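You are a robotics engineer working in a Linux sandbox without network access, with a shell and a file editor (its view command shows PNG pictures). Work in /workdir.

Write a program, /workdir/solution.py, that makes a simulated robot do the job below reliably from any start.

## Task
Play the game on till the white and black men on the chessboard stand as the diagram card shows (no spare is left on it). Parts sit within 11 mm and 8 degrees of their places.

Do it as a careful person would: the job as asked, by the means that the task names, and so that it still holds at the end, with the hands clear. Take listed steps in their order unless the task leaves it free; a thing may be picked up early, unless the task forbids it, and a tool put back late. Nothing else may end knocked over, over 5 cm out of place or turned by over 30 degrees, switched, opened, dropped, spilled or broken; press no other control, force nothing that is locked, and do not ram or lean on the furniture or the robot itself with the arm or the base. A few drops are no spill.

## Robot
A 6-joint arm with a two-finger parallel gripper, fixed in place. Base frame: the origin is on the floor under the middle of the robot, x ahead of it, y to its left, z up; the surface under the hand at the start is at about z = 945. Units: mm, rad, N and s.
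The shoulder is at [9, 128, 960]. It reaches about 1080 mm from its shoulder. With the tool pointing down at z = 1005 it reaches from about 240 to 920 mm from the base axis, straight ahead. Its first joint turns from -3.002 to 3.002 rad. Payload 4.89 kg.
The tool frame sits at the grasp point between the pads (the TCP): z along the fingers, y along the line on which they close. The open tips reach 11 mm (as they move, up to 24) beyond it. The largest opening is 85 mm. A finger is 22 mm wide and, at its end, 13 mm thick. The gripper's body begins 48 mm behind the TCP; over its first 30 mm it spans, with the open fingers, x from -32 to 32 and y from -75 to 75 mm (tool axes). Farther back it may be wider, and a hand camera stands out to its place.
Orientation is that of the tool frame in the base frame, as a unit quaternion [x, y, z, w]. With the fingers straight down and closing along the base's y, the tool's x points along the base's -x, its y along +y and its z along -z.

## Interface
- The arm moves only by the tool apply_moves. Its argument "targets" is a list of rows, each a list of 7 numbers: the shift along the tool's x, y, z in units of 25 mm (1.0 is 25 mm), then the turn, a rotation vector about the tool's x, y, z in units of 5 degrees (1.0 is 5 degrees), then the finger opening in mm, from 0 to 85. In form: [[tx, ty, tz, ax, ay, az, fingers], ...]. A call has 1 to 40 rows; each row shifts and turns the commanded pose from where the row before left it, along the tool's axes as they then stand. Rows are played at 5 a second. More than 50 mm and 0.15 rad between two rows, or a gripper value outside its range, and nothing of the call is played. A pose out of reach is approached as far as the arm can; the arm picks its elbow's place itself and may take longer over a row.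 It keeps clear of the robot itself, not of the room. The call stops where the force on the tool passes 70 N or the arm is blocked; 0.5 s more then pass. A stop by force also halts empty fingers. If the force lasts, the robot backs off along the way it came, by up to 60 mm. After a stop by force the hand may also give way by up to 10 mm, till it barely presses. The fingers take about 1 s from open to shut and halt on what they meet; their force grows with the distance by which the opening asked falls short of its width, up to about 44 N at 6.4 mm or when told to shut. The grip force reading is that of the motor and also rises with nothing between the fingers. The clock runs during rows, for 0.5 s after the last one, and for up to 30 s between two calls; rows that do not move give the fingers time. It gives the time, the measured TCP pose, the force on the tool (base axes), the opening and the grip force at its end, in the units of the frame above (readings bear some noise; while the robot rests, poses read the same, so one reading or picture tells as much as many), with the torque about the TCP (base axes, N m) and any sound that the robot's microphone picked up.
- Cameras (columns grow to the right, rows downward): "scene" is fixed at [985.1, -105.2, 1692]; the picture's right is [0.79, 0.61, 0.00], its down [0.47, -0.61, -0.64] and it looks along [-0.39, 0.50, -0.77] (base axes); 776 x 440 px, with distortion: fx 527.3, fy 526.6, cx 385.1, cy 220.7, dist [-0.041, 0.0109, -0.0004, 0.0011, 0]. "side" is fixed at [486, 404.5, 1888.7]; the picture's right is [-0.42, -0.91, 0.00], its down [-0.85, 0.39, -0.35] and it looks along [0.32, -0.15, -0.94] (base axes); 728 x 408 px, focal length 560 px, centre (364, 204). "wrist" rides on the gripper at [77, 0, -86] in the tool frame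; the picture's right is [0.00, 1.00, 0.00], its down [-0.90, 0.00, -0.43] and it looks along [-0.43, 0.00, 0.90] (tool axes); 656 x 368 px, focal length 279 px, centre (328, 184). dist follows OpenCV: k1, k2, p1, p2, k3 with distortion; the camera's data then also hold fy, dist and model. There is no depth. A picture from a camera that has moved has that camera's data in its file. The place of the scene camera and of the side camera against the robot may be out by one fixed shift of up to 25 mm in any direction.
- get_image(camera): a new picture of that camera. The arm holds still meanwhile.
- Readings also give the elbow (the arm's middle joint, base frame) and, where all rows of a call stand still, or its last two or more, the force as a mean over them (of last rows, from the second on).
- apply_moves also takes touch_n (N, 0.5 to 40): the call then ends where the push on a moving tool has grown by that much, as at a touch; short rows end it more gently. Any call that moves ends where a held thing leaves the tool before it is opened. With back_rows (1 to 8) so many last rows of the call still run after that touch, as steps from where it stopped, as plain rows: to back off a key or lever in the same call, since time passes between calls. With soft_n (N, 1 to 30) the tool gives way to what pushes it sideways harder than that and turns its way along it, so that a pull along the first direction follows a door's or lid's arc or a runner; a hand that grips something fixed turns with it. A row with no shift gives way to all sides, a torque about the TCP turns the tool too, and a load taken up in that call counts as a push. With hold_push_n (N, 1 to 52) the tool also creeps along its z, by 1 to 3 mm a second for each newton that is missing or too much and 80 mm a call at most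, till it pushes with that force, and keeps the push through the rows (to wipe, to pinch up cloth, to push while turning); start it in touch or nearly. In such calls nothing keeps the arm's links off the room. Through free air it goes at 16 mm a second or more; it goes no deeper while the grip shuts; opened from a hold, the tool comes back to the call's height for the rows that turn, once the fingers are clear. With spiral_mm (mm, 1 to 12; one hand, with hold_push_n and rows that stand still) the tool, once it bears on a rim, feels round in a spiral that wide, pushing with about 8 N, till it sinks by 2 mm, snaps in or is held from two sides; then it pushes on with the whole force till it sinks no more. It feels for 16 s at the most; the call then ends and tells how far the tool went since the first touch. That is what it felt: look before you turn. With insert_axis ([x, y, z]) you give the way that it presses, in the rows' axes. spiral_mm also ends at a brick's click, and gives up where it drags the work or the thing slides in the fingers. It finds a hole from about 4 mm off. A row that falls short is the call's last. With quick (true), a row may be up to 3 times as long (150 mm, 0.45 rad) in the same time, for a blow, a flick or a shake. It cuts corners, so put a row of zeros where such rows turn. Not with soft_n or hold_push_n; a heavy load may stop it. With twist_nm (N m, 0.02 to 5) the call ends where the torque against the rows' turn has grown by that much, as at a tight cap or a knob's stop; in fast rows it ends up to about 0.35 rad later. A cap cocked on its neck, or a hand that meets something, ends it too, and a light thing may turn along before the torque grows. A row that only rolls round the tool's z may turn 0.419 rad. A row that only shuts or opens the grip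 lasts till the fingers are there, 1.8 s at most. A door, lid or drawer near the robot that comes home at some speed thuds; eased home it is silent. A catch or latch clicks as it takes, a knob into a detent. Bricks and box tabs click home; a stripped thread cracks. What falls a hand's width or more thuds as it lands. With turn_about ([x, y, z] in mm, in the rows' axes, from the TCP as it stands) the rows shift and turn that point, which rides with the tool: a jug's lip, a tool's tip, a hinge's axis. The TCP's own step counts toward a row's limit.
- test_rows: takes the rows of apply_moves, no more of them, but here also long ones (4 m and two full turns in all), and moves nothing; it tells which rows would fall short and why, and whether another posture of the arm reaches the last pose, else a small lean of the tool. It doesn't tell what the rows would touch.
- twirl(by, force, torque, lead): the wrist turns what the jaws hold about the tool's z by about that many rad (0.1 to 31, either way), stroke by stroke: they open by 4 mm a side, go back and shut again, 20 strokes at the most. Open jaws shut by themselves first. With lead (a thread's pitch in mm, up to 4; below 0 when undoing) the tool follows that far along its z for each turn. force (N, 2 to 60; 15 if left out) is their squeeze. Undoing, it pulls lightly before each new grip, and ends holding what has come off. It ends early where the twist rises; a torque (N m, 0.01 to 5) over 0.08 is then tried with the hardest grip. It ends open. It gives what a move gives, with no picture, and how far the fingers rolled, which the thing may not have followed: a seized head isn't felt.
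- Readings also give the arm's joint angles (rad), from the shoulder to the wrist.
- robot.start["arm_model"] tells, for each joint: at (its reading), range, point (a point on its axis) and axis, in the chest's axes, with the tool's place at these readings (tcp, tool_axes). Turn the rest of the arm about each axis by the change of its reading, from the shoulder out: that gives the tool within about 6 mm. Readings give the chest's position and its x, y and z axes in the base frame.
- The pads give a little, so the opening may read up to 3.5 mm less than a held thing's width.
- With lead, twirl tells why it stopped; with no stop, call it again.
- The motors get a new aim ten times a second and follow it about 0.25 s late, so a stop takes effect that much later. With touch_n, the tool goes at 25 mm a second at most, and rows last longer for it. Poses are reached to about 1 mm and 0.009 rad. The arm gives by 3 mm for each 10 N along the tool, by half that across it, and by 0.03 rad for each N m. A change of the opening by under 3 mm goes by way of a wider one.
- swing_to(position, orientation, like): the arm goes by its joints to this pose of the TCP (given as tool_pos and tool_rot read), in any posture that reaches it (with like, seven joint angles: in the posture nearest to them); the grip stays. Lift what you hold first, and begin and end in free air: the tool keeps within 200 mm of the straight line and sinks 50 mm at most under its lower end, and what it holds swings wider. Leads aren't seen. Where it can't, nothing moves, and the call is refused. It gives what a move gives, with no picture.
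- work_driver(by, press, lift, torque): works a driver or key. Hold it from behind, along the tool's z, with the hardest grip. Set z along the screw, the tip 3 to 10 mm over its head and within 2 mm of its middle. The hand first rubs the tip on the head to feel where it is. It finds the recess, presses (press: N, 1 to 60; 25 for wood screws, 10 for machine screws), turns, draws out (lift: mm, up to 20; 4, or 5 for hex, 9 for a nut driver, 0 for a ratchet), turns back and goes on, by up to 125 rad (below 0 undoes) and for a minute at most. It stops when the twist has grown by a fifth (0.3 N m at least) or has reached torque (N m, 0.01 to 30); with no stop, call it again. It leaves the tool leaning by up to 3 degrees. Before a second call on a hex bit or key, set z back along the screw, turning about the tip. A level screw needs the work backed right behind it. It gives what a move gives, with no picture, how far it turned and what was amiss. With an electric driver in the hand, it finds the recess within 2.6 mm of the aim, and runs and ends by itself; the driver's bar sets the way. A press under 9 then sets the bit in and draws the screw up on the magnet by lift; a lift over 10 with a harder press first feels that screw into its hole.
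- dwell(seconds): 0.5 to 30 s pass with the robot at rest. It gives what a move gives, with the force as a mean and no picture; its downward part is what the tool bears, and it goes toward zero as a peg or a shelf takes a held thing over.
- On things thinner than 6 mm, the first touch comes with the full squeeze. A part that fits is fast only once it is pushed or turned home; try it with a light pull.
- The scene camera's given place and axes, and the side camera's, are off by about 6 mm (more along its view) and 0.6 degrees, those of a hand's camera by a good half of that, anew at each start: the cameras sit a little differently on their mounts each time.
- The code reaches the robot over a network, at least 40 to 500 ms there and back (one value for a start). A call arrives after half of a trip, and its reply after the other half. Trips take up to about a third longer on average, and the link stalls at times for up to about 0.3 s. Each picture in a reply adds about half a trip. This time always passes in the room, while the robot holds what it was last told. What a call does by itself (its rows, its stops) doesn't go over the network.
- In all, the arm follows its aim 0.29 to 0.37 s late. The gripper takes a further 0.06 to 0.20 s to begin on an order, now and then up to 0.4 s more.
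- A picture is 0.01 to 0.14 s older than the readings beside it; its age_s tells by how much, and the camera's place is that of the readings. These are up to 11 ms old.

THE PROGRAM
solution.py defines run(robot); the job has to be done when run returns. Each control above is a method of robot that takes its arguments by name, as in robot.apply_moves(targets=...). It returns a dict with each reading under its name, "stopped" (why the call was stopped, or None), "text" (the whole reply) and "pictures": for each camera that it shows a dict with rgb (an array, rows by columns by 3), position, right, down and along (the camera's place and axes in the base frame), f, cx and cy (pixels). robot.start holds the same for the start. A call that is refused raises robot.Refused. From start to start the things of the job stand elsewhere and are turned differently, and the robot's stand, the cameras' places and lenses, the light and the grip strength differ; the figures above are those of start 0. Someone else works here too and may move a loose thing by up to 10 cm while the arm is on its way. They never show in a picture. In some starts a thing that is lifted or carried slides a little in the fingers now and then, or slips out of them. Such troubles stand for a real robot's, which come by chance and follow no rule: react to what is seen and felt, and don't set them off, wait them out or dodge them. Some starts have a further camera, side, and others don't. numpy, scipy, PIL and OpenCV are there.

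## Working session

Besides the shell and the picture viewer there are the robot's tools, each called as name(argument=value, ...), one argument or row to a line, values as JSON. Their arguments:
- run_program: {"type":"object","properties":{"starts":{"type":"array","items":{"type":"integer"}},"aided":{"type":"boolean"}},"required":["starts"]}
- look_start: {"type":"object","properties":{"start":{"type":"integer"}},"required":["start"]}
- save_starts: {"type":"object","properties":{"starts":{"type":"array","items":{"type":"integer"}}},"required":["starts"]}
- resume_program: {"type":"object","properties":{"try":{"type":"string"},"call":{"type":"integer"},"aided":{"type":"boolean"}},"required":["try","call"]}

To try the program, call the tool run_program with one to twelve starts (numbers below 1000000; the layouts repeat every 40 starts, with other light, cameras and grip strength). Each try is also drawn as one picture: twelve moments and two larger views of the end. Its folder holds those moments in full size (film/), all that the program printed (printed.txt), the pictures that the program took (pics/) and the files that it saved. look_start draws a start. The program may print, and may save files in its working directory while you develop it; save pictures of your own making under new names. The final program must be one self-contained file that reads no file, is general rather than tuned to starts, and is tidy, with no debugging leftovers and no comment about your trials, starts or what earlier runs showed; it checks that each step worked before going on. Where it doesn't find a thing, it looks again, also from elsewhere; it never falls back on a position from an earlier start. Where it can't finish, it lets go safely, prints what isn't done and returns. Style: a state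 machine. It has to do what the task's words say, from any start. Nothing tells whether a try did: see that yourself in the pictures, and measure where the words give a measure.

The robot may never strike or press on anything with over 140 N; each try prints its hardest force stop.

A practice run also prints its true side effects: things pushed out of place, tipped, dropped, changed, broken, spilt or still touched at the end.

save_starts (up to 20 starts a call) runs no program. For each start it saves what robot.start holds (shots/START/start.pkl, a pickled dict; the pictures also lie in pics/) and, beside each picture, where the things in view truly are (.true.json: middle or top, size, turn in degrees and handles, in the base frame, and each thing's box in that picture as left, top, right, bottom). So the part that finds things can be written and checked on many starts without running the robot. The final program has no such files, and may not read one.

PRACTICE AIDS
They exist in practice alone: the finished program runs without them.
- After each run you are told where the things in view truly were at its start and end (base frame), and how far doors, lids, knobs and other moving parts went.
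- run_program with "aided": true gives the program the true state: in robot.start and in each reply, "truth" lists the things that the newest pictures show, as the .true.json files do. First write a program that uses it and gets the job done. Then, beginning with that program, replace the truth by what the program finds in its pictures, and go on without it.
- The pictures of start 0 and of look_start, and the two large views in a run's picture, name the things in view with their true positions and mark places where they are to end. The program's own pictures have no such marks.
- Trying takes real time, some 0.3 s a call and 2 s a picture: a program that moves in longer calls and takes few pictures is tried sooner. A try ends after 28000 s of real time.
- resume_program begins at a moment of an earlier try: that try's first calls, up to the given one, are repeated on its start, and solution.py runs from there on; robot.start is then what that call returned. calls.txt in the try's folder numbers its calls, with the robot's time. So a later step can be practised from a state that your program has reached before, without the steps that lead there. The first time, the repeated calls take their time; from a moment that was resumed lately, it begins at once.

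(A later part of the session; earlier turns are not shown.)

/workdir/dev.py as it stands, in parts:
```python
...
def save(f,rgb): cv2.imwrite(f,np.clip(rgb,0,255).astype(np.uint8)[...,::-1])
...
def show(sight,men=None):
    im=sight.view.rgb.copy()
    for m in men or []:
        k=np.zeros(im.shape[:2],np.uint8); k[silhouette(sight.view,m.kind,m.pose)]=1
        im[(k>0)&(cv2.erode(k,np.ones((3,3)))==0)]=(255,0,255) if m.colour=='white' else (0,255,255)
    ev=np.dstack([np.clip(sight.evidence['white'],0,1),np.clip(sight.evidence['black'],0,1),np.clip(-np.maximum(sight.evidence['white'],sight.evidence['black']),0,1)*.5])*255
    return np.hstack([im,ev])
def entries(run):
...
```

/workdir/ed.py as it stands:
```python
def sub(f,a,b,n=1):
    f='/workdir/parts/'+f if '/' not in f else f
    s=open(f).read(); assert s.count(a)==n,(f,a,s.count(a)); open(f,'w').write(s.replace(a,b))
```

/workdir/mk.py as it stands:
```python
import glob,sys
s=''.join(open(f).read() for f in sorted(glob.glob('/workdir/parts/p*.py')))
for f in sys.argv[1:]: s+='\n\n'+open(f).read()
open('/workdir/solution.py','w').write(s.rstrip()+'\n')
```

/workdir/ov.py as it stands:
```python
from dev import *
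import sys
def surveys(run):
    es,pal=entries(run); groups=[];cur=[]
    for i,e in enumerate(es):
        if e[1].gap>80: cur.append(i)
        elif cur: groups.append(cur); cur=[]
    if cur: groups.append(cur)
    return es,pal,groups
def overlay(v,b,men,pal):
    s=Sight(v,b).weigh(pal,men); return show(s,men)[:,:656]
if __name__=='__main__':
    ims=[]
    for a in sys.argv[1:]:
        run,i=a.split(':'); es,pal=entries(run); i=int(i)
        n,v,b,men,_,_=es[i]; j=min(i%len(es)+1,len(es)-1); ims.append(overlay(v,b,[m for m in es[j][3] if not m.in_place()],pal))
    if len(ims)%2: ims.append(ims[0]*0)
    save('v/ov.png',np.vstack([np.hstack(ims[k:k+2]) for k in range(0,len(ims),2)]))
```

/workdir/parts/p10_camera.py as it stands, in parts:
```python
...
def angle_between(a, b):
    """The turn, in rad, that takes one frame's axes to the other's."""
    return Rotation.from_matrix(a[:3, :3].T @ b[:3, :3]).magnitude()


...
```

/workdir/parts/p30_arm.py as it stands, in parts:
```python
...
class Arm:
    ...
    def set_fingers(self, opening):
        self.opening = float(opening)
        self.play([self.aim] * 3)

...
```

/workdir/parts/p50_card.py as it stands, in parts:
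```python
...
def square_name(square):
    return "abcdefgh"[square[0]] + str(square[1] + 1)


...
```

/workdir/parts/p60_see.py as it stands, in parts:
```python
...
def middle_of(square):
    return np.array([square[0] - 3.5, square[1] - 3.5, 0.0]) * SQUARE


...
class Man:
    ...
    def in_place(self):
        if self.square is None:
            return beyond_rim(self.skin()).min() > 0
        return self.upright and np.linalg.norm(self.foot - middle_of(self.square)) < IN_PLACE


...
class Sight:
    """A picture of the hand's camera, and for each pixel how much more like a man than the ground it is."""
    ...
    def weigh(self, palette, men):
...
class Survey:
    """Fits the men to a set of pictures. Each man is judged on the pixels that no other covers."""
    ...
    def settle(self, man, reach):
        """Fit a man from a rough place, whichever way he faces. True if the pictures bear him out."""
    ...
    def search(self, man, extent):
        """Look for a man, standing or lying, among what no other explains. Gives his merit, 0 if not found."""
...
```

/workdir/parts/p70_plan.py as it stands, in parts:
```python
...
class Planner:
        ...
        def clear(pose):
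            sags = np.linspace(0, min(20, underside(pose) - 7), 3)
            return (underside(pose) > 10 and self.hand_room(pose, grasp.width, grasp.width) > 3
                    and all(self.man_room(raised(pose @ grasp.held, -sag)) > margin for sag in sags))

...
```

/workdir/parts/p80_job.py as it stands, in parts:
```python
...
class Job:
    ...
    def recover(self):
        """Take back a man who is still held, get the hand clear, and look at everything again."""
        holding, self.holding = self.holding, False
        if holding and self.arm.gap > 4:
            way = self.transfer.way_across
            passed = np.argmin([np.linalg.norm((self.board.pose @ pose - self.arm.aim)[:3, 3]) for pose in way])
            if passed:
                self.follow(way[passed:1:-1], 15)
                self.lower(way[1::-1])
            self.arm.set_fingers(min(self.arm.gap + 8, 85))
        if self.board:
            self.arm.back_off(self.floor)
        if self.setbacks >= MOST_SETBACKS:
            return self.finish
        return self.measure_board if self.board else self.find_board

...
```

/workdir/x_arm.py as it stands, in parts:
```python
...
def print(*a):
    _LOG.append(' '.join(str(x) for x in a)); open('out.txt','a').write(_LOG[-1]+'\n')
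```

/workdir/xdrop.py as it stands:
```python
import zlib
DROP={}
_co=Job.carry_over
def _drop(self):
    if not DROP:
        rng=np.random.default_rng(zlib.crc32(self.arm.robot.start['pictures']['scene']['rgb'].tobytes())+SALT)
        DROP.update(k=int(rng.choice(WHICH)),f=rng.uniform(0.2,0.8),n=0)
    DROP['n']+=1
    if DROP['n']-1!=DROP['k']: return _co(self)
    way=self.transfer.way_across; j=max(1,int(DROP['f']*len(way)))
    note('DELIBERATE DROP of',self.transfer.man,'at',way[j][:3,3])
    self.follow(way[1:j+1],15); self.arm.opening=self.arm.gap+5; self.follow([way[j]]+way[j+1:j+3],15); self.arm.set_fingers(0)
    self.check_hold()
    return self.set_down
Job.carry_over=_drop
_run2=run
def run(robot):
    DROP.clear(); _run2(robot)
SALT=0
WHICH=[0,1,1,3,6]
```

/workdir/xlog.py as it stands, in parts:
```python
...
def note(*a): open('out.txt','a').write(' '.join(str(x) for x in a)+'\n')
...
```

```bash
cd /workdir; cat > sl2.py <<'EOF'
import sys,glob,re,collections
for f in sorted(glob.glob(f'runs/{sys.argv[1]}_*/out.txt')):
    out=collections.defaultdict(list);st='';z0=None
    for l in open(f):
        if l.strip() and not l.startswith(' '):
            st=l.split()[0]; k=0
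            if st=='approach': nm=l.split()[3]
            if st=='PRINT' and 'Setback' in l and z0: out[key].append('['+l.split()[-3]+']')
        m=re.search(r'at \[(.*?)\] gap ([\d.]+) ([\d.]+)',l)
        if m:
            k+=1; z=float(m[1].split()[2]); g=float(m[2])
            if st=='grip': z0,g0,f0=z,g,float(m[3]); key=(nm,'fb' if g>25 else 'side','soft' if f0<16 else 'hard')
            if st=='set_down' and k==1: out[key].append('.' if abs(z-z0)<0.7 and abs(g-g0)<.2 else f'{z-z0:+.1f}/{g-g0:+.1f}')
    print(f.split('/')[1][4:])
    for k,v in out.items(): print('  ',k,' '.join(v))
EOF
python sl2.py 018; grep -h -B3 "PRINT Setback" runs/018_*/out.txt | grep -v "^--\|^carry" | cut -c1-150
```

```text
start10
   ('rook', 'side', 'hard') . . -2.1/+0.0 . -2.4/+0.0 . . . . . -3.2/+0.0 . . .
   ('knight', 'fb', 'hard') +0.0/-0.6 +0.1/-0.3 -0.3/-0.3 -0.1/-0.5 +0.1/-0.5 . +0.0/-0.5 +0.1/-0.4 . +0.5/-0.7 +0.2/-0.3 +0.2/-0.6 . . .
   ('knight', 'side', 'soft') . . . . . . [was] . . . . . . .
start19
   ('rook', 'side', 'hard') -2.8/+0.0 . . . -3.2/+0.0 . -4.2/+0.0 .
   ('knight', 'fb', 'hard') . . . . . . . +0.4/+0.4 . -0.1/-0.7 .
   ('knight', 'side', 'soft') . . . . [was] . [was] [was] .
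   ('pawn', 'side', 'hard') .
   ('knight', 'side', 'hard') [he]
start2
   ('rook', 'side', 'hard') . . . . . . . -2.1/+0.0 -2.0/+0.0 . . . . .
   ('knight', 'fb', 'hard') . . . . . . . +0.0/-0.5 . . +0.4/-0.9 +0.1/-0.2 -0.2/-0.4 . . .
   ('knight', 'side', 'soft') . . . . . . +8.9/-1.0 . . .
   ('knight', 'side', 'hard') . . [was] . . [he]
   ('pawn', 'side', 'hard') . .
   [222] t=573.1 rows 3 at [ 59.9 -56.6  63.6] gap 16.1 11.3 F [1.0, 0.5, 0.3]  
   [223] t=578.3 rows 18 at [137.1 -20.2  93.3] gap 13.4 0.1 F [-0.9, 0.0, -0.5] stopped in row 18: the held thing left t 
PRINT Setback: carrying the white knight for h4 was cut short.
   [177] t=483.4 rows 3 at [ 60.8 -55.3  64.6] gap 16.2 9.6 F [-0.3, 0.1, -0.4]  
   [178] t=485.4 rows 17 at [ 61.  -54.7 137.2] gap 12.6 0.0 F [-0.7, -0.7, -0.3] stopped in row 7: the held thing left th 
PRINT Setback: carrying the white knight for h4 was cut short.
   [207] t=569.0 rows 3 at [136.  -19.1  65.2] gap 16.0 11.7 F [-0.2, 1.0, 0.4]  
   [208] t=571.6 rows 18 at [120.4 -26.6 151.5] gap 13.4 0.1 F [0.4, 0.1, 0.5] stopped in row 10: the held thing left t 
PRINT Setback: carrying the white knight for f3 was cut short.
   [228] t=630.0 rows 3 at [137.5 -18.6  64.5] gap 16.0 9.9 F [0.7, 0.0, 0.0]  
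   [229] t=632.1 rows 18 at [137.1 -19.3 140.9] gap 13.1 0.0 F [1.0, 0.2, -1.1] stopped in row 8: the held thing left th 
PRINT Setback: carrying the white knight for f3 was cut short.
grip 
   [320] t=869.8 rows 10 at [141.7 -12.7  62.5] gap 43.2 0.1 F [-0.6, -0.7, 0.2]  
   [321] t=871.8 rows 3 at [141.4 -13.1  63.6] gap 17.2 33.6 F [-0.5, -0.3, 2.3]  
PRINT Setback: the white knight for h4 is not in the fingers as he should be.
   [231] t=667.5 rows 3 at [133.8 -21.   64. ] gap 16.5 17.2 F [0.5, 0.1, -0.1]  
   [232] t=670.0 rows 18 at [126.8 -25.8 149.1] gap 12.3 0.0 F [1.0, 0.0, -0.8] stopped in row 9: the held thing left th 
PRINT Setback: carrying the white knight for f3 was cut short.
grip 
   [413] t=1158.5 rows 10 at [ 59.  -50.   63.6] gap 44.3 0.1 F [0.4, 0.2, 0.1]  
   [414] t=1160.6 rows 3 at [ 59.  -50.   63.8] gap 16.7 36.7 F [-0.9, 0.7, 1.0]  
PRINT Setback: the white knight for f3 is not in the fingers as he should be.
```

```bash
cd /workdir && for s in 2 10 19; do echo == $s; grep -E "^(approach|PRINT|  off|look_again)" runs/018_start$s/out.txt | grep -A3 "PRINT Setback" | cut -c1-200; done; tail -22 runs/018_start19/out.txt | grep -v "^   \[" | cut -c1-200
```

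```text
== 2
PRINT Setback: carrying the white knight for f3 was cut short.
  off ['the white knight for f3 [135.3 -19.    0. ]'] lost []
approach the white knight for f3 from [135.3 -19.    0. ] up 1.0 to [ 58.6 -58.6   0. ] up 1.0
approach the white rook for a3 from [-137.5 -136.7    0. ] up 1.0 to [-136.7  -58.6    0. ] up 1.0
--
PRINT Setback: the white knight for f3 is not in the fingers as he should be.
  off ['the white knight for f3 [ 53.8 -47.9   0. ]'] lost []
approach the white pawn for e4 from [ 20.7 -20.1   0. ] up 1.0 to [132.   0.   0.] up 1.0
approach the white knight for f3 from [ 53.8 -47.9   0. ] up 1.0 to [ 58.6 -58.6   0. ] up 1.0
== 10
PRINT Setback: carrying the white knight for h4 was cut short.
  off [] lost []
approach the white knight for f3 from [138.2 -19.2   0. ] up 1.0 to [ 58.6 -58.6   0. ] up 1.0
approach the white rook for a3 from [-136.2 -136.8    0. ] up 1.0 to [-136.7  -58.6    0. ] up 1.0
== 19
PRINT Setback: carrying the white knight for h4 was cut short.
  off ['the white knight for h4 [ 64.2 -51.7   0. ]'] lost []
approach the white knight for h4 from [ 64.2 -51.7   0. ] up 1.0 to [136.7 -19.5   0. ] up 1.0
approach the white knight for f3 from [136.7 -19.5   0. ] up 1.0 to [ 58.6 -58.6   0. ] up 1.0
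PRINT Setback: carrying the white knight for f3 was cut short.
  off ['the white knight for f3 [136.7 -18.4   0. ]'] lost []
approach the white knight for f3 from [136.7 -18.4   0. ] up 1.0 to [ 58.6 -58.6   0. ] up 1.0
PRINT Setback: carrying the white knight for f3 was cut short.
  off ['the white knight for f3 [141.3 -16.    0. ]'] lost []
approach the white knight for f3 from [141.3 -16.    0. ] up 1.0 to [ 58.6 -58.6   0. ] up 1.0
approach the white rook for a3 from [-136.7 -136.     0. ] up 1.0 to [-136.7  -58.6    0. ] up 1.0
--
PRINT Setback: the white knight for h4 is not in the fingers as he should be.
PRINT Not done: the white pawn for f2 is not in his place; the white knight for h4 is not in his place; h4-f3 was not played; f3-h4 was not played; h4-f3 was not played; a1-a3 was not played; a3-a1 wa
carry_over 
set_down 
check_move 
  placed the white knight for h4 [4.  4.7 0. ]
choose 
approach the white knight for h4 from [140.7 -14.9   0. ] up 1.0 to [136.7 -19.5   0. ] up 1.0
grip 
PRINT Setback: the white knight for h4 is not in the fingers as he should be.
recover 
finish 
PRINT Not done: the white pawn for f2 is not in his place; the white knight for h4 is not in his place; h4-f3 was not played; f3-h4 was not played; h4-f3 was not played; a1-a3 was not played; a3-a1 wa
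```

```bash
cd /workdir && python ov.py 018_start19:-1 018_start19:-2 018_start19:-4 018_start19:-5
```

```text
(no output)
```

View /workdir/v/ov.png

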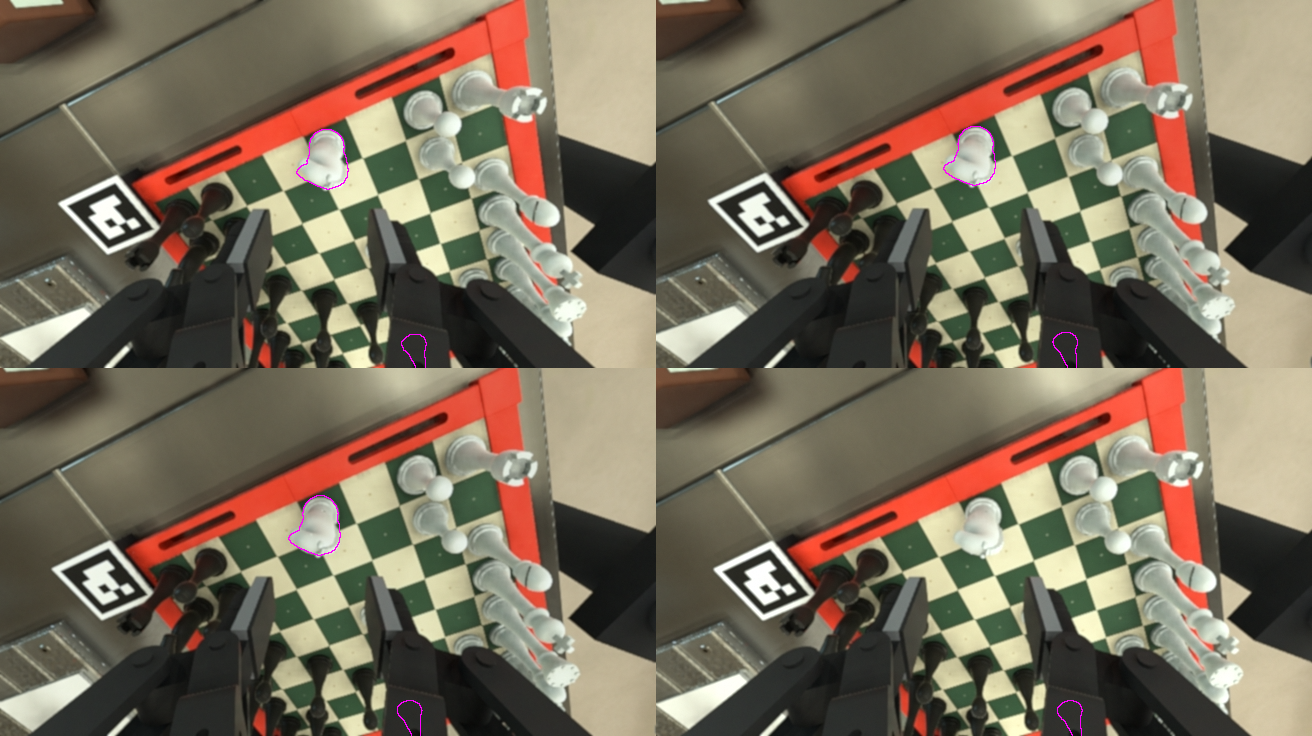

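```bash
cd /workdir && cat > t18.py <<'EOF'
from dev import *
import sys
for run in sys.argv[1:]:
    run=run.split('/')[-1]; es,pal=entries(run); b=es[-1][2]; men=es[-1][3]
    before={m:m.pose for m in men}
    S=Survey([Sight(e[1],b).weigh(pal,men) for e in es[-6:]],men)
    for m in men: S.settle(m,7)
    out=[]
    for m in men:
        d=np.linalg.norm(m.foot-before[m][:3,3]); a=np.degrees(angle_between(m.pose,before[m]))
        if d>1.3 or m.square in ((5,5),(3,5)) or a>5: out.append(f'{square_name(m.square)} {d:.1f}/{a:.0f}')
    print(run,' '.join(out),'worst',round(max(np.linalg.norm(m.foot-middle_of(m.square)) for m in men),1),flush=True)
EOF
python t18.py runs/015_*
```

```text
015_start1003 d6 0.0/0 c3 0.0/6 f6 0.0/6 worst 3.0
015_start1005 d6 0.0/0 c3 1.3/3 f6 0.0/6 worst 3.3
015_start1007 b8 0.0/177 d6 0.0/0 f7 1.3/0 e7 1.3/0 c3 1.2/6 f6 0.0/3 worst 2.4
015_start1008 d6 0.0/0 c3 1.3/3 f6 1.1/6 worst 2.4
015_start1009 b8 0.0/177 d6 0.0/0 h8 1.3/0 f1 1.3/0 c3 1.2/6 f6 0.0/6 worst 3.6
015_start1015 b8 0.0/171 d6 0.0/0 g7 1.3/0 f6 0.6/9 worst 2.1
015_start1017 b8 0.0/6 d6 0.0/0 f7 1.3/0 a6 1.3/0 c3 1.2/6 f6 0.8/6 worst 2.4
015_start1019 b8 0.0/177 d6 0.0/0 f7 1.3/0 h8 1.3/0 c3 0.0/6 f6 0.0/3 worst 2.4
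015_start1022 b8 0.0/6 d6 0.0/0 f7 1.3/0 f6 1.3/6 worst 3.4
015_start1023 d6 0.0/0 f7 1.8/0 g7 1.3/0 c3 0.0/6 f6 0.0/3 worst 2.1
015_start1024 d6 0.0/0 h7 1.3/0 c3 1.2/9 f6 0.0/6 worst 2.0
015_start1025 b8 0.0/174 d6 0.0/0 f7 1.3/0 h8 1.3/0 f6 0.8/9 worst 3.0
```

```bash
cd /workdir && python - <<'EOF'
from ed import sub
sub('p80_job.py','self.arm.set_fingers(min(self.arm.gap + 8, 85))','self.arm.set_fingers(np.clip(self.arm.gap + 8, self.transfer.grasp.taking, 85))')
sub('./xdrop.py',"    note('DELIBERATE DROP of'","    self.moves.clear()\n    note('DELIBERATE DROP of'")
sub('./xdrop.py',"WHICH=[0,1,1,3,6]","WHICH=[0,1]\nMOST_SETBACKS=10")
sub('./xdrop.py',"rng.uniform(0.2,0.8)","rng.uniform(0.3,0.7)")
EOF
python mk.py xlog.py xdrop.py
```

```text
(no output)
```

run_program(
  starts=[1,2,4,5,6,7],
  aided=true,
)

```text
start 1: the program ran to its end; ended at 537 s after 174 calls; force stops 0; side effects: none; picture: runs/019_start1/film.png
truly, at the start (base frame, mm): chess rook middle [481.0, 113.0, 999.0], turned -163.0 degrees; chess knight middle [508.0, 88.0, 1001.0], turned 105.0 degrees; chess bishop middle [539.0, 58.0, 1002.0], turned 136.0 degrees; chess queen middle [566.0, 32.0, 1006.0], turned -141.0 degrees; chess king middle [594.0, 6.0, 1011.0], turned -92.0 degrees; chess bishop middle [622.0, -22.0, 1002.0], turned 36.0 degrees; chess rook middle [678.0, -76.0, 999.0], turned -115.0 degrees; chess pawn middle [509.0, 143.0, 993.0], turned -119.0 degrees; chess pawn middle [538.0, 113.0, 993.0], turned 139.0 degrees; chess pawn middle [565.0, 87.0, 993.0], turned -47.0 degrees; chess pawn middle [651.0, 4.0, 993.0], turned 146.0 degrees; chess pawn middle [677.0, -22.0, 993.0], turned 45.0 degrees; chess pawn middle [706.0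, -49.0, 993.0], turned -180.0 degrees; chess knight middle [678.0, 33.0, 1001.0], turned 15.0 degrees; chess pawn middle [649.0, 116.0, 993.0], turned -71.0 degrees; chess pawn middle [676.0, 88.0, 993.0], turned 13.0 degrees
truly, at the end (base frame, mm): chess rook middle [481.0, 113.0, 999.0], turned -163.0 degrees; chess knight middle [482.0, 299.0, 956.0], turned -137.0 degrees; chess bishop middle [539.0, 58.0, 1002.0], turned 136.0 degrees; chess queen middle [566.0, 32.0, 1006.0], turned -141.0 degrees; chess king middle [594.0, 6.0, 1011.0], turned -92.0 degrees; chess bishop middle [622.0, -22.0, 1002.0], turned 36.0 degrees; chess rook middle [678.0, -76.0, 999.0], turned -115.0 degrees; chess pawn middle [509.0, 143.0, 993.0], turned -119.0 degrees; chess pawn middle [538.0, 113.0, 993.0], turned 139.0 degrees; chess pawn middle [565.0, 85.0, 993.0], turned -47.0 degrees; chess pawn middle [651.0, 4.0, 993.0], turned 146.0 degrees; chess pawn middle [677.0, -22.0, 993.0], turned 45.0 degrees; chess pawn middle [706.0, -49.0, 993.0], turned -180.0 degrees; chess knight middle [678.0, 33.0, 1001.0], turned 15.0 degrees; chess pawn middle [649.0, 116.0, 993.0], turned -71.0 degrees; chess pawn middle [676.0, 88.0, 993.0], turned 13.0 degrees
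Setback: the white knight for c3 is not in the fingers as he should be.
Not done: the white knight for c3 was not found.

start 2: the program ran to its end; ended at 691 s after 210 calls; force stops 0; side effects: none; picture: runs/019_start2/film.png
truly, at the start (base frame, mm): chess rook middle [446.0, 219.0, 999.0], turned -163.0 degrees; chess knight middle [473.0, 194.0, 1001.0], turned 105.0 degrees; chess bishop middle [503.0, 164.0, 1002.0], turned 136.0 degrees; chess queen middle [530.0, 139.0, 1006.0], turned -141.0 degrees; chess king middle [558.0, 112.0, 1011.0], turned -92.0 degrees; chess bishop middle [587.0, 84.0, 1002.0], turned 36.0 degrees; chess rook middle [643.0, 30.0, 999.0], turned -115.0 degrees; chess pawn middle [474.0, 249.0, 993.0], turned -119.0 degrees; chess pawn middle [502.0, 219.0, 993.0], turned 139.0 degrees; chess pawn middle [530.0, 193.0, 993.0], turned -47.0 degrees; chess pawn middle [616.0, 110.0, 993.0], turned 146.0 degrees; chess pawn middle [641.0, 84.0, 993.0], turned 45.0 degrees; chess pawn middle [670.0, 57.0, 993.0], turned -180.0 degrees; chess knight middle [643.0, 139.0, 1001.0], turned 15.0 degrees; chess pawn middle [613.0, 222.0, 993.0], turned -71.0 degrees; chess pawn middle [641.0, 194.0, 993.0], turned 13.0 degrees
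truly, at the end (base frame, mm): chess rook middle [446.0, 219.0, 999.0], turned -163.0 degrees; chess knight middle [511.0, 168.0, 974.0], turned 170.0 degrees; chess bishop middle [533.0, 306.0, 1002.0], turned 130.0 degrees; chess queen middle [536.0, 131.0, 1006.0], turned -127.0 degrees; chess king middle [734.0, 132.0, 1011.0], turned -98.0 degrees; chess bishop middle [587.0, 84.0, 1002.0], turned 36.0 degrees; chess rook middle [643.0, 30.0, 999.0], turned -115.0 degrees; chess pawn middle [474.0, 249.0, 993.0], turned -119.0 degrees; chess pawn middle [502.0, 220.0, 993.0], turned 139.0 degrees; chess pawn middle [542.0, 187.0, 993.0], turned -47.0 degrees; chess pawn middle [616.0, 110.0, 993.0], turned 146.0 degrees; chess pawn middle [641.0, 84.0, 993.0], turned 45.0 degrees; chess pawn middle [670.0, 57.0, 993.0], turned -180.0 degrees; chess knight middle [643.0, 139.0, 1001.0], turned 15.0 degrees; chess pawn middle [613.0, 222.0, 993.0], turned -71.0 degrees; chess pawn middle [641.0, 194.0, 993.0], turned 13.0 degrees
Setback: the white knight for c3 is not in the fingers as he should be.
Setback: something stands on the board where nothing was.
Setback: the white pawn for c2 has shifted.
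Setback: something stands on the board where nothing was.
Setback: something stands on the board where nothing was.
Setback: something stands on the board where nothing was.
Setback: something stands on the board where nothing was.
Setback: something stands on the board where nothing was.
Setback: something stands on the board where nothing was.
Setback: the white pawn for c2 has shifted.
Not done: the white bishop for c1 is not in his place; the white pawn for c2 is not in his place; the white queen for d1 is not in his place; the white king for e1 is not in his place; the white knight for c3 is not in his place.

start 4: the program ran to its end; ended at 771 s after 253 calls; force stops 0; side effects: none; picture: runs/019_start4/film.png
truly, at the start (base frame, mm): chess rook middle [517.0, 149.0, 999.0], turned -163.0 degrees; chess knight middle [543.0, 124.0, 1001.0], turned 105.0 degrees; chess bishop middle [574.0, 94.0, 1002.0], turned 136.0 degrees; chess queen middle [601.0, 68.0, 1006.0], turned -141.0 degrees; chess king middle [629.0, 42.0, 1011.0], turned -92.0 degrees; chess bishop middle [658.0, 13.0, 1002.0], turned 36.0 degrees; chess rook middle [713.0, -41.0, 999.0], turned -115.0 degrees; chess pawn middle [544.0, 178.0, 993.0], turned -119.0 degrees; chess pawn middle [573.0, 149.0, 993.0], turned 139.0 degrees; chess pawn middle [601.0, 122.0, 993.0], turned -47.0 degrees; chess pawn middle [686.0, 40.0, 993.0], turned 146.0 degrees; chess pawn middle [712.0, 14.0, 993.0], turned 45.0 degrees; chess pawn middle [741.0, -13.0, 993.0], turned -180.0 degrees; chess knight middle [714.0, 69.0, 1001.0], turned 15.0 degrees; chess pawn middle [684.0, 152.0, 993.0], turned -71.0 degrees; chess pawn middle [711.0, 123.0, 993.0], turned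 13.0 degrees
truly, at the end (base frame, mm): chess rook middle [517.0, 149.0, 999.0], turned -163.0 degrees; chess knight middle [543.0, 124.0, 1001.0], turned 105.0 degrees; chess bishop middle [574.0, 94.0, 1002.0], turned 136.0 degrees; chess queen middle [601.0, 68.0, 1006.0], turned -141.0 degrees; chess king middle [629.0, 42.0, 1011.0], turned -92.0 degrees; chess bishop middle [658.0, 13.0, 1002.0], turned 36.0 degrees; chess rook middle [713.0, -41.0, 999.0], turned -115.0 degrees; chess pawn middle [544.0, 178.0, 993.0], turned -119.0 degrees; chess pawn middle [573.0, 149.0, 993.0], turned 139.0 degrees; chess pawn middle [601.0, 122.0, 993.0], turned -47.0 degrees; chess pawn middle [686.0, 40.0, 993.0], turned 146.0 degrees; chess pawn middle [712.0, 14.0, 993.0], turned 45.0 degrees; chess pawn middle [741.0, -13.0, 993.0], turned -180.0 degrees; chess knight middle [714.0, 69.0, 1001.0], turned 15.0 degrees; chess pawn middle [684.0, 152.0, 993.0], turned -71.0 degrees; chess pawn middle [711.0, 123.0, 993.0], turned 13.0 degrees
Setback: the black knight for f6 is not in the fingers as he should be.
Setback: something stands on the board where nothing was.
Setback: the hand met something on the way down to the black knight for f6.
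Setback: the hand met something on the way down to the black knight for f6.
Setback: the hand met something on the way down to the black knight for f6.
Setback: the hand met something on the way down to the black knight for f6.
Setback: the hand met something on the way down to the black knight for f6.
Setback: the hand met something on the way down to the black knight for f6.
Not done: the black pawn for g7 is not in his place; the black pawn for h7 is not in his place; the black rook for h8 is not in his place; the black knight for f6 is not in his place.

start 5: the program ran to its end; ended at 808 s after 263 calls; force stops 0; side effects: none; picture: runs/019_start5/film.png
truly, at the start (base frame, mm): chess rook middle [517.0, 290.0, 999.0], turned -163.0 degrees; chess knight middle [543.0, 265.0, 1001.0], turned 105.0 degrees; chess bishop middle [574.0, 235.0, 1002.0], turned 136.0 degrees; chess queen middle [601.0, 210.0, 1006.0], turned -141.0 degrees; chess king middle [629.0, 183.0, 1011.0], turned -92.0 degrees; chess bishop middle [658.0, 155.0, 1002.0], turned 36.0 degrees; chess rook middle [713.0, 101.0, 999.0], turned -115.0 degrees; chess pawn middle [544.0, 320.0, 993.0], turned -119.0 degrees; chess pawn middle [573.0, 290.0, 993.0], turned 139.0 degrees; chess pawn middle [601.0, 264.0, 993.0], turned -47.0 degrees; chess pawn middle [686.0, 181.0, 993.0], turned 146.0 degrees; chess pawn middle [712.0, 155.0, 993.0], turned 45.0 degrees; chess pawn middle [741.0, 128.0, 993.0], turned -180.0 degrees; chess knight middle [714.0, 210.0, 1001.0], turned 15.0 degrees; chess pawn middle [684.0, 293.0, 993.0], turned -71.0 degrees; chess pawn middle [711.0, 265.0, 993.0], turned 13.0 degrees
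truly, at the end (base frame, mm): chess rook middle [516.0, 290.0, 999.0], turned -163.0 degrees; chess knight middle [569.0, 312.0, 978.0], turned 73.0 degrees; chess bishop middle [574.0, 235.0, 1002.0], turned 136.0 degrees; chess queen middle [601.0, 210.0, 1006.0], turned -141.0 degrees; chess king middle [629.0, 183.0, 1011.0], turned -92.0 degrees; chess bishop middle [658.0, 155.0, 1002.0], turned 36.0 degrees; chess rook middle [713.0, 101.0, 999.0], turned -115.0 degrees; chess pawn middle [556.0, 338.0, 993.0], turned -128.0 degrees; chess pawn middle [806.0, 202.0, 993.0], turned 137.0 degrees; chess pawn middle [601.0, 264.0, 993.0], turned -47.0 degrees; chess pawn middle [686.0, 181.0, 993.0], turned 146.0 degrees; chess pawn middle [712.0, 155.0, 993.0], turned 45.0 degrees; chess pawn middle [741.0, 128.0, 993.0], turned -180.0 degrees; chess knight middle [714.0, 210.0, 1001.0], turned 15.0 degrees; chess pawn middle [684.0, 293.0, 993.0], turned -71.0 degrees; chess pawn middle [711.0, 265.0, 993.0], turned 13.0 degrees
Setback: the white knight for c3 is not in the fingers as he should be.
Setback: something stands on the board where nothing was.
Setback: something stands on the board where nothing was.
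Setback: something stands on the board where nothing was.
Setback: something stands on the board where nothing was.
Setback: the white pawn for a2 has shifted.
Setback: something stands on the board where nothing was.
Setback: the hand met something on the way down to the white pawn for a2.
Setback: the white pawn for a2 is not where he was thought to be.
Not done: the white pawn for a2 is not in his place; the white pawn for b2 is not in his place; the white knight for c3 is not in his place.

start 6: the program ran to its end; ended at 420 s after 132 calls; force stops 0; side effects: none; picture: runs/019_start6/film.png
truly, at the start (base frame, mm): chess rook middle [517.0, 290.0, 999.0], turned -163.0 degrees; chess knight middle [543.0, 265.0, 1001.0], turned 105.0 degrees; chess bishop middle [574.0, 235.0, 1002.0], turned 136.0 degrees; chess queen middle [601.0, 210.0, 1006.0], turned -141.0 degrees; chess king middle [629.0, 183.0, 1011.0], turned -92.0 degrees; chess bishop middle [658.0, 155.0, 1002.0], turned 36.0 degrees; chess rook middle [713.0, 101.0, 999.0], turned -115.0 degrees; chess pawn middle [544.0, 320.0, 993.0], turned -119.0 degrees; chess pawn middle [573.0, 290.0, 993.0], turned 139.0 degrees; chess pawn middle [601.0, 264.0, 993.0], turned -47.0 degrees; chess pawn middle [686.0, 181.0, 993.0], turned 146.0 degrees; chess pawn middle [712.0, 155.0, 993.0], turned 45.0 degrees; chess pawn middle [741.0, 128.0, 993.0], turned -180.0 degrees; chess knight middle [714.0, 210.0, 1001.0], turned 15.0 degrees; chess pawn middle [684.0, 293.0, 993.0], turned -71.0 degrees; chess pawn middle [711.0, 265.0, 993.0], turned 13.0 degrees
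truly, at the end (base frame, mm): chess rook middle [517.0, 290.0, 999.0], turned -163.0 degrees; chess knight middle [547.0, 455.0, 983.0], turned 61.0 degrees; chess bishop middle [574.0, 235.0, 1002.0], turned 136.0 degrees; chess queen middle [601.0, 210.0, 1006.0], turned -141.0 degrees; chess king middle [629.0, 183.0, 1011.0], turned -92.0 degrees; chess bishop middle [658.0, 155.0, 1002.0], turned 36.0 degrees; chess rook middle [713.0, 101.0, 999.0], turned -115.0 degrees; chess pawn middle [544.0, 320.0, 993.0], turned -119.0 degrees; chess pawn middle [573.0, 290.0, 993.0], turned 139.0 degrees; chess pawn middle [601.0, 260.0, 993.0], turned -47.0 degrees; chess pawn middle [686.0, 181.0, 993.0], turned 146.0 degrees; chess pawn middle [712.0, 155.0, 993.0], turned 45.0 degrees; chess pawn middle [741.0, 128.0, 993.0], turned -180.0 degrees; chess knight middle [714.0, 210.0, 1001.0], turned 15.0 degrees; chess pawn middle [684.0, 293.0, 993.0], turned -71.0 degrees; chess pawn middle [711.0, 265.0, 993.0], turned 13.0 degrees
Setback: the white knight for c3 is not in the fingers as he should be.
Setback: the white knight for c3 has shifted.
Not done: the white knight for c3 was not found.

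start 7: the program ran to its end; ended at 574 s after 183 calls; force stops 0; side effects: none; picture: runs/019_start7/film.png
truly, at the start (base frame, mm): chess rook middle [517.0, 219.0, 999.0], turned -163.0 degrees; chess knight middle [543.0, 195.0, 1001.0], turned 105.0 degrees; chess bishop middle [574.0, 165.0, 1002.0], turned 136.0 degrees; chess queen middle [601.0, 139.0, 1006.0], turned -141.0 degrees; chess king middle [629.0, 112.0, 1011.0], turned -92.0 degrees; chess bishop middle [658.0, 84.0, 1002.0], turned 36.0 degrees; chess rook middle [713.0, 30.0, 999.0], turned -115.0 degrees; chess pawn middle [544.0, 249.0, 993.0], turned -119.0 degrees; chess pawn middle [573.0, 220.0, 993.0], turned 139.0 degrees; chess pawn middle [601.0, 193.0, 993.0], turned -47.0 degrees; chess pawn middle [686.0, 111.0, 993.0], turned 146.0 degrees; chess pawn middle [712.0, 85.0, 993.0], turned 45.0 degrees; chess pawn middle [741.0, 57.0, 993.0], turned -180.0 degrees; chess knight middle [714.0, 139.0, 1001.0], turned 15.0 degrees; chess pawn middle [684.0, 222.0, 993.0], turned -71.0 degrees; chess pawn middle [711.0, 194.0, 993.0], turned 13.0 degrees
truly, at the end (base frame, mm): chess rook middle [517.0, 219.0, 999.0], turned -163.0 degrees; chess knight middle [550.0, 415.0, 955.0], turned -135.0 degrees; chess bishop middle [574.0, 165.0, 1002.0], turned 136.0 degrees; chess queen middle [601.0, 139.0, 1006.0], turned -141.0 degrees; chess king middle [629.0, 112.0, 1011.0], turned -92.0 degrees; chess bishop middle [658.0, 84.0, 1002.0], turned 36.0 degrees; chess rook middle [713.0, 30.0, 999.0], turned -115.0 degrees; chess pawn middle [545.0, 249.0, 993.0], turned -123.0 degrees; chess pawn middle [573.0, 220.0, 993.0], turned 139.0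 degrees; chess pawn middle [601.0, 193.0, 993.0], turned -47.0 degrees; chess pawn middle [686.0, 111.0, 993.0], turned 146.0 degrees; chess pawn middle [712.0, 85.0, 993.0], turned 45.0 degrees; chess pawn middle [741.0, 57.0, 993.0], turned -180.0 degrees; chess knight middle [714.0, 139.0, 1001.0], turned 15.0 degrees; chess pawn middle [684.0, 222.0, 993.0], turned -71.0 degrees; chess pawn middle [711.0, 194.0, 993.0], turned 13.0 degrees
Setback: the white knight for c3 is not in the fingers as he should be.
Not done: the white knight for c3 was not found.
```

```bash
cd /workdir; cat > brief.sh <<'EOF'
#!/bin/bash
# brief.sh run [lines] [width] [truth-kind]
sed -n '/DELIBERATE/,$p' runs/$1/out.txt | grep -E "^(DELIB|approach|PRINT|  off|Traceback|look_again)|TRUTH chess ${4:-NONE}|TEXT|Error" | sed 's/the white/w/g; s/the black/b/g; s/ for / /g; s/  */ /g' | uniq | cut -c1-${3:-220} | head -${2:-30}
EOF
for s in 1 6 7; do echo == $s; ./brief.sh 019_start$s 26 170 knight; done
```

```text
== 1
DELIBERATE DROP of w knight c3 at [-68.6 -78.2 150.4]
 TRUTH chess knight [571.0, 109.0, 1089.0] [-70.4 -77.8 125.4] yaw 105.0 tilt 0 [1050.0, 1127.0]
 TRUTH chess knight [617.0, 194.0, 974.0] [-96.4 15.3 10.4] yaw 153.0 tilt 98 [949.0, 999.0]
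PRINT Setback: w knight c3 is not in the fingers as he should be.
 off ['w knight c3 [-81. -19.9 15.5] lying 110'] lost []
approach b pawn c5 from [-58. 20.7 0. ] up 1.0 to [132. 0. 0.] up 1.0
approach w knight c3 from [-81. -19.9 15.5] up -0.1 to [-228. 0. -2.5] up -0.1
 TRUTH chess knight [482.0, 299.0, 976.0] [-266.5 -2.8 12.3] yaw -137.0 tilt 98 [951.0, 1001.0]
 TRUTH chess knight [482.0, 299.0, 956.0] [-266.5 -2.8 -7.7] yaw -137.0 tilt 98 [931.0, 981.0]
 off ['b pawn c5 [132. 0.7 0. ]'] lost ['w knight c3']
look_again 
 off ['b pawn c5 [132. 0.7 0. ]'] lost ['w knight c3']
look_again 
 off ['b pawn c5 [132. 0.7 0. ]'] lost ['w knight c3']
look_again 
 off ['b pawn c5 [132. 0.7 0. ]'] lost ['w knight c3']
approach b pawn c5 from [132. 0.7 0. ] up 1.0 to [-58.6 19.5 0. ] up 1.0
 off [] lost ['w knight c3']
look_again 
 off [] lost ['w knight c3']
look_again 
 off [] lost ['w knight c3']
look_again 
 off [] lost ['w knight c3']
PRINT Not done: w knight c3 was not found.
== 6
DELIBERATE DROP of w knight c3 at [-73.7 -88.3 150.4]
 TRUTH chess knight [596.0, 285.0, 1088.0] [-76.2 -86.3 123.8] yaw 105.0 tilt 0 [1050.0, 1127.0]
 TRUTH chess knight [625.0, 386.0, 973.0] [-125.5 6.5 8.8] yaw 155.0 tilt 98 [953.0, 993.0]
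PRINT Setback: w knight c3 is not in the fingers as he should be.
 off ['w pawn c2 [ -55.1 -100. 0. ]', 'w knight c3 [-110.4 -28. 15.5] lying 110'] lost []
approach w knight c3 from [-110.4 -28. 15.5] up -0.1 to [-228. -12. -2.5] up -0.1
 TRUTH chess knight [505.0, 469.0, 977.0] [-269.5 -17.6 13.6] yaw -132.0 tilt 98 [957.0, 997.0]
 TRUTH chess knight [506.0, 468.0, 955.0] [-268. -17.7 -8.4] yaw -132.0 tilt 98 [935.0, 975.0]
 TRUTH chess knight [507.0, 468.0, 955.0] [-267.3 -17. -8.4] yaw -132.0 tilt 98 [935.0, 975.0]
 off ['w pawn c2 [ -55.1 -100. 0. ]', 'w knight c3 [-230.9 -13.2 -2.5] lying -177'] lost []
approach w knight c3 from [-230.9 -13.2 -2.5] up -0.1 to [-228. 0. -18.] up 1.0
 TRUTH chess knight [506.0, 466.0, 955.0] [-266.7 -18.7 -7.7] yaw -131.0 tilt 98 [935.0, 975.0]
 TRUTH chess knight [534.0, 466.0, 1012.0] [-246.5 0.8 49.3] yaw 122.0 tilt 51 [970.0, 1054.0]
 TRUTH chess knight [547.0, 456.0, 1011.0] [-230.2 2.6 48.3] yaw 61.0 tilt 1 [972.0, 1050.0]
 TRUTH chess knight [547.0, 456.0, 984.0] [-230.2 2.6 21.3] yaw 61.0 tilt 1 [945.0, 1022.0]
 TRUTH chess knight [547.0, 455.0, 983.0] [-229.5 1.9 20.3] yaw 61.0 tilt 0 [945.0, 1022.0]
approach w knight c3 from [-225.3 0.7 -18. ] up 1.0 to [-58.6 -58.6 0. ] up 1.0
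PRINT Setback: w knight c3 has shifted.
 off ['w pawn c2 [ -55.1 -100. 0. ]'] lost ['w knight c3']
look_again 
 off ['w pawn c2 [ -55.1 -100. 0. ]'] lost ['w knight c3']
look_again 
 off ['w pawn c2 [ -55.1 -100. 0. ]'] lost ['w knight c3']
look_again 
 off ['w pawn c2 [ -55.1 -100. 0. ]'] lost ['w knight c3']
PRINT Not done: w knight c3 was not found.
== 7
DELIBERATE DROP of w knight c3 at [ -98.8 -137.3 150.4]
 TRUTH chess knight [543.0, 195.0, 1087.0] [-100.9 -136.6 123.9] yaw 105.0 tilt 0 [1048.0, 1125.0]
 TRUTH chess knight [519.0, 264.0, 974.0] [-166.1 -103.7 10.9] yaw -154.0 tilt 97 [951.0, 997.0]
PRINT Setback: w knight c3 is not in the fingers as he should be.
 off ['w rook a1 [-141.3 -137.8 0. ]', 'w pawn a2 [-137.8 -92.4 0. ]', 'w knight c3 [-130.9 -114.3 15.5] lying 160'] lost []
approach w pawn a2 from [-137.8 -92.4 0. ] up 1.0 to [132. 0. 0.] up 1.0
 TRUTH chess knight [519.0, 264.0, 974.0] [-166. -104.1 10.6] yaw -154.0 tilt 96 [951.0, 997.0]
 TRUTH chess knight [522.0, 264.0, 974.0] [-163.9 -102. 10.6] yaw -151.0 tilt 96 [955.0, 993.0]
approach w knight c3 from [-130.9 -114.3 15.5] up -0.2 to [-215.9 24. -2.5] up -0.1
 TRUTH chess knight [519.0, 262.0, 974.0] [-164.6 -105.5 10.6] yaw -149.0 tilt 96 [955.0, 993.0]
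 TRUTH chess knight [549.0, 416.0, 977.0] [-250.2 26. 13.6] yaw -135.0 tilt 94 [959.0, 995.0]
 TRUTH chess knight [549.0, 416.0, 957.0] [-250.2 26. -6.4] yaw -135.0 tilt 96 [938.0, 976.0]
 TRUTH chess knight [550.0, 415.0, 955.0] [-248.8 26. -8.4] yaw -135.0 tilt 98 [935.0, 975.0]
 off ['w rook a1 [-141.3 -141.3 0. ]', 'w pawn a2 [132. 0. 0.]'] lost ['w knight c3']
look_again 
 off ['w rook a1 [-141.3 -141.3 0. ]', 'w pawn a2 [131.2 -0.2 0. ]'] lost ['w knight c3']
look_again 
 off ['w rook a1 [-141.3 -141.3 0. ]', 'w pawn a2 [131.2 -0.2 0. ]'] lost ['w knight c3']
look_again 
 off ['w rook a1 [-141.3 -141.3 0. ]', 'w pawn a2 [131.2 -0.2 0. ]'] lost ['w knight c3']
approach w rook a1 from [-141.3 -141.3 0. ] up 1.0 to [-136.7 -136.7 0. ] up 1.0
approach w pawn a2 from [131.2 -0.2 0. ] up 1.0 to [-136.7 -97.6 0. ] up 1.0
 off [] lost ['w knight c3']
look_again 
 off [] lost ['w knight c3']
look_again 
```

```bash
cd /workdir && for s in 2 4 5; do echo == $s; ./brief.sh 019_start$s 400 200 knight | awk '!/TRUTH/||n++<3' | head -19; done
cat > t19.py <<'EOF'
from ov import *
def survey_at(run,k):
    es,pal,groups=surveys(run); 
    # split runs of survey pictures into single surveys by the men list
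    g=groups[k]; return es,pal,g
ims=[]
for run,k,j in (('019_start1',1,0),('019_start6',2,0),('019_start2',0,1),('019_start4',0,3),('019_start5',0,2)):
    es,pal,g=survey_at(run,k); e=es[g[j]]; men=es[min(g[-1]+1,len(es)-1)][3]
    ims.append(show(Sight(e[1],e[2]).weigh(pal,men),[m for m in men if not m.in_place()]))
save('v/ov.png',cv2.resize(np.vstack(ims),None,fx=.85,fy=.85,interpolation=cv2.INTER_AREA))
EOF
python t19.py
```

```text
== 2
DELIBERATE DROP of w knight c3 at [ -83.7 -107.8 150.4]
 TRUTH chess knight [505.0, 204.0, 1088.0] [ -84. -106.9 123.8] yaw 105.0 tilt 0 [1049.0, 1126.0]
 TRUTH chess knight [514.0, 170.0, 974.0] [ -53.9 -125.2 9.8] yaw 172.0 tilt 98 [949.0, 999.0]
PRINT Setback: w knight c3 is not in the fingers as he should be.
 off ['w bishop c1 [ -67.4 -136.8 0. ]', 'w pawn c2 [ -61.5 -101.7 0. ]', 'w queen d1 [ -11.5 -138.1 0. ]', 'w knight c3 [ -41.4 -152.9 15.5] lying 95'] lost []
approach w bishop c1 from [ -67.4 -136.8 0. ] up 1.0 to [132. 0. 0.] up 1.0
PRINT Setback: something stands on the board where nothing was.
 off ['w bishop c1 [ -70. -140.3 0. ]', 'w pawn c2 [ -66.2 -103.5 0. ]', 'w queen d1 [ -11.5 -138.1 0. ]', 'w knight c3 [ -42.6 -152.9 15.5] lying 95'] lost []
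approach w pawn c2 from [ -66.2 -103.5 0. ] up 1.0 to [132. 0. 0.] up 1.0
PRINT Setback: w pawn c2 has shifted.
 off ['w bishop c1 [ -70. -140.3 0. ]', 'w pawn c2 [ -66.4 -103. 0. ]', 'w queen d1 [ -11.5 -138.1 0. ]', 'w knight c3 [ -42.6 -152.9 15.5] lying 95'] lost []
approach w queen d1 from [ -11.5 -138.1 0. ] up 1.0 to [132. 0. 0.] up 1.0
PRINT Setback: something stands on the board where nothing was.
 off ['w bishop c1 [ -70. -140.3 0. ]', 'w pawn c2 [ -66.4 -103. 0. ]', 'w queen d1 [ -11.5 -138.1 0. ]', 'w knight c3 [ -42. -153.5 15.5] lying 95'] lost []
approach w king e1 from [ 20.7 -136.1 0. ] up 1.0 to [132. 0. 0.] up 1.0
PRINT Setback: something stands on the board where nothing was.
 off ['w bishop c1 [ -70. -140.3 0. ]', 'w pawn c2 [ -66.4 -103. 0. ]', 'w queen d1 [ -11.5 -138.1 0. ]', 'w knight c3 [ -42. -153.5 15.5] lying 95'] lost []
approach w bishop c1 from [ -70. -140.3 0. ] up 1.0 to [132. 0. 0.] up 1.0
PRINT Setback: something stands on the board where nothing was.
== 4
DELIBERATE DROP of b knight f6 at [ 84.7 119.8 150.4]
PRINT Setback: b knight f6 is not in the fingers as he should be.
 off ['b knight f6 [ 95.5 127.5 15.5] lying -5'] lost []
approach b pawn h7 from [136.1 97.6 0. ] up 1.0 to [132. 12. 0.] up 1.0
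approach b rook h8 from [136.7 139. 0. ] up 1.0 to [-132. -12. 0.] up 1.0
approach b knight f6 from [ 95.5 127.5 15.5] up -0.1 to [-228. -48. -2.5] up -0.1
PRINT Setback: something stands on the board where nothing was.
 off ['b pawn h7 [130.8 11.4 0. ]', 'b rook h8 [-132.4 -12.9 0. ]', 'b knight f6 [102.2 145.5 15.5] lying -25'] lost []
approach b knight f6 from [102.2 145.5 15.5] up -0.1 to [-228. 36. -2.5] up -0.1
PRINT Setback: the hand met something on the way down to b knight f6.
 off ['b pawn h7 [130.8 11.4 0. ]', 'b rook h8 [-132.4 -12.9 0. ]', 'b knight f6 [102.2 145.5 15.5] lying -25'] lost []
approach b knight f6 from [102.2 145.5 15.5] up -0.1 to [-216. -84. -2.5] up -0.1
PRINT Setback: the hand met something on the way down to b knight f6.
 off ['b pawn h7 [131.6 11.7 0. ]', 'b rook h8 [-132.4 -12.9 0. ]', 'b knight f6 [102.2 145.5 15.5] lying -25'] lost []
approach b knight f6 from [102.2 145.5 15.5] up -0.1 to [-228. 24. -2.5] up -0.1
PRINT Setback: the hand met something on the way down to b knight f6.
 off ['b pawn h7 [131.6 11.7 0. ]', 'b rook h8 [-132.4 -12.9 0. ]', 'b knight f6 [102.2 145.5 15.5] lying -25'] lost []
approach b knight f6 from [102.2 145.5 15.5] up -0.1 to [-228. 36. -2.5] up -0.1
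PRINT Setback: the hand met something on the way down to b knight f6.
== 5
DELIBERATE DROP of w knight c3 at [ -98.8 -137.8 150.4]
 TRUTH chess knight [543.0, 265.0, 1088.0] [-100.8 -136.4 124.1] yaw 105.0 tilt 0 [1049.0, 1127.0]
 TRUTH chess knight [569.0, 312.0, 978.0] [-114.8 -84.5 14.1] yaw 73.0 tilt 86 [955.0, 1001.0]
PRINT Setback: w knight c3 is not in the fingers as he should be.
 off ['w pawn a2 [-127.3 -89.6 0. ]', 'w knight c3 [-135.1 -134.1 15.5] lying 95'] lost []
approach w pawn a2 from [-127.3 -89.6 0. ] up 1.0 to [132. 0. 0.] up 1.0
PRINT Setback: something stands on the board where nothing was.
 off ['w pawn a2 [-115.2 -87. 0. ]', 'w knight c3 [-135.1 -134.1 15.5] lying 95'] lost []
approach w pawn b2 from [-95.3 -98.8 0. ] up 1.0 to [132. 0. 0.] up 1.0
PRINT Setback: something stands on the board where nothing was.
 off ['w pawn a2 [-112.8 -87. 0. ]', 'w knight c3 [-135.1 -134.1 15.5] lying 95'] lost []
approach w pawn a2 from [-112.8 -87. 0. ] up 1.0 to [132. 0. 0.] up 1.0
PRINT Setback: something stands on the board where nothing was.
 off ['w pawn a2 [-111.8 -86.5 0. ]', 'w knight c3 [-135.1 -134.1 15.5] lying 95'] lost []
approach w pawn b2 from [-94.5 -98.8 0. ] up 1.0 to [132. 0. 0.] up 1.0
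PRINT Setback: something stands on the board where nothing was.
 off ['w pawn a2 [-111.8 -86.5 0. ]', 'w knight c3 [-135.1 -134.1 15.5] lying 95'] lost []
approach w pawn a2 from [-111.8 -86.5 0. ] up 1.0 to [132. 0. 0.] up 1.0
PRINT Setback: w pawn a2 has shifted.
```

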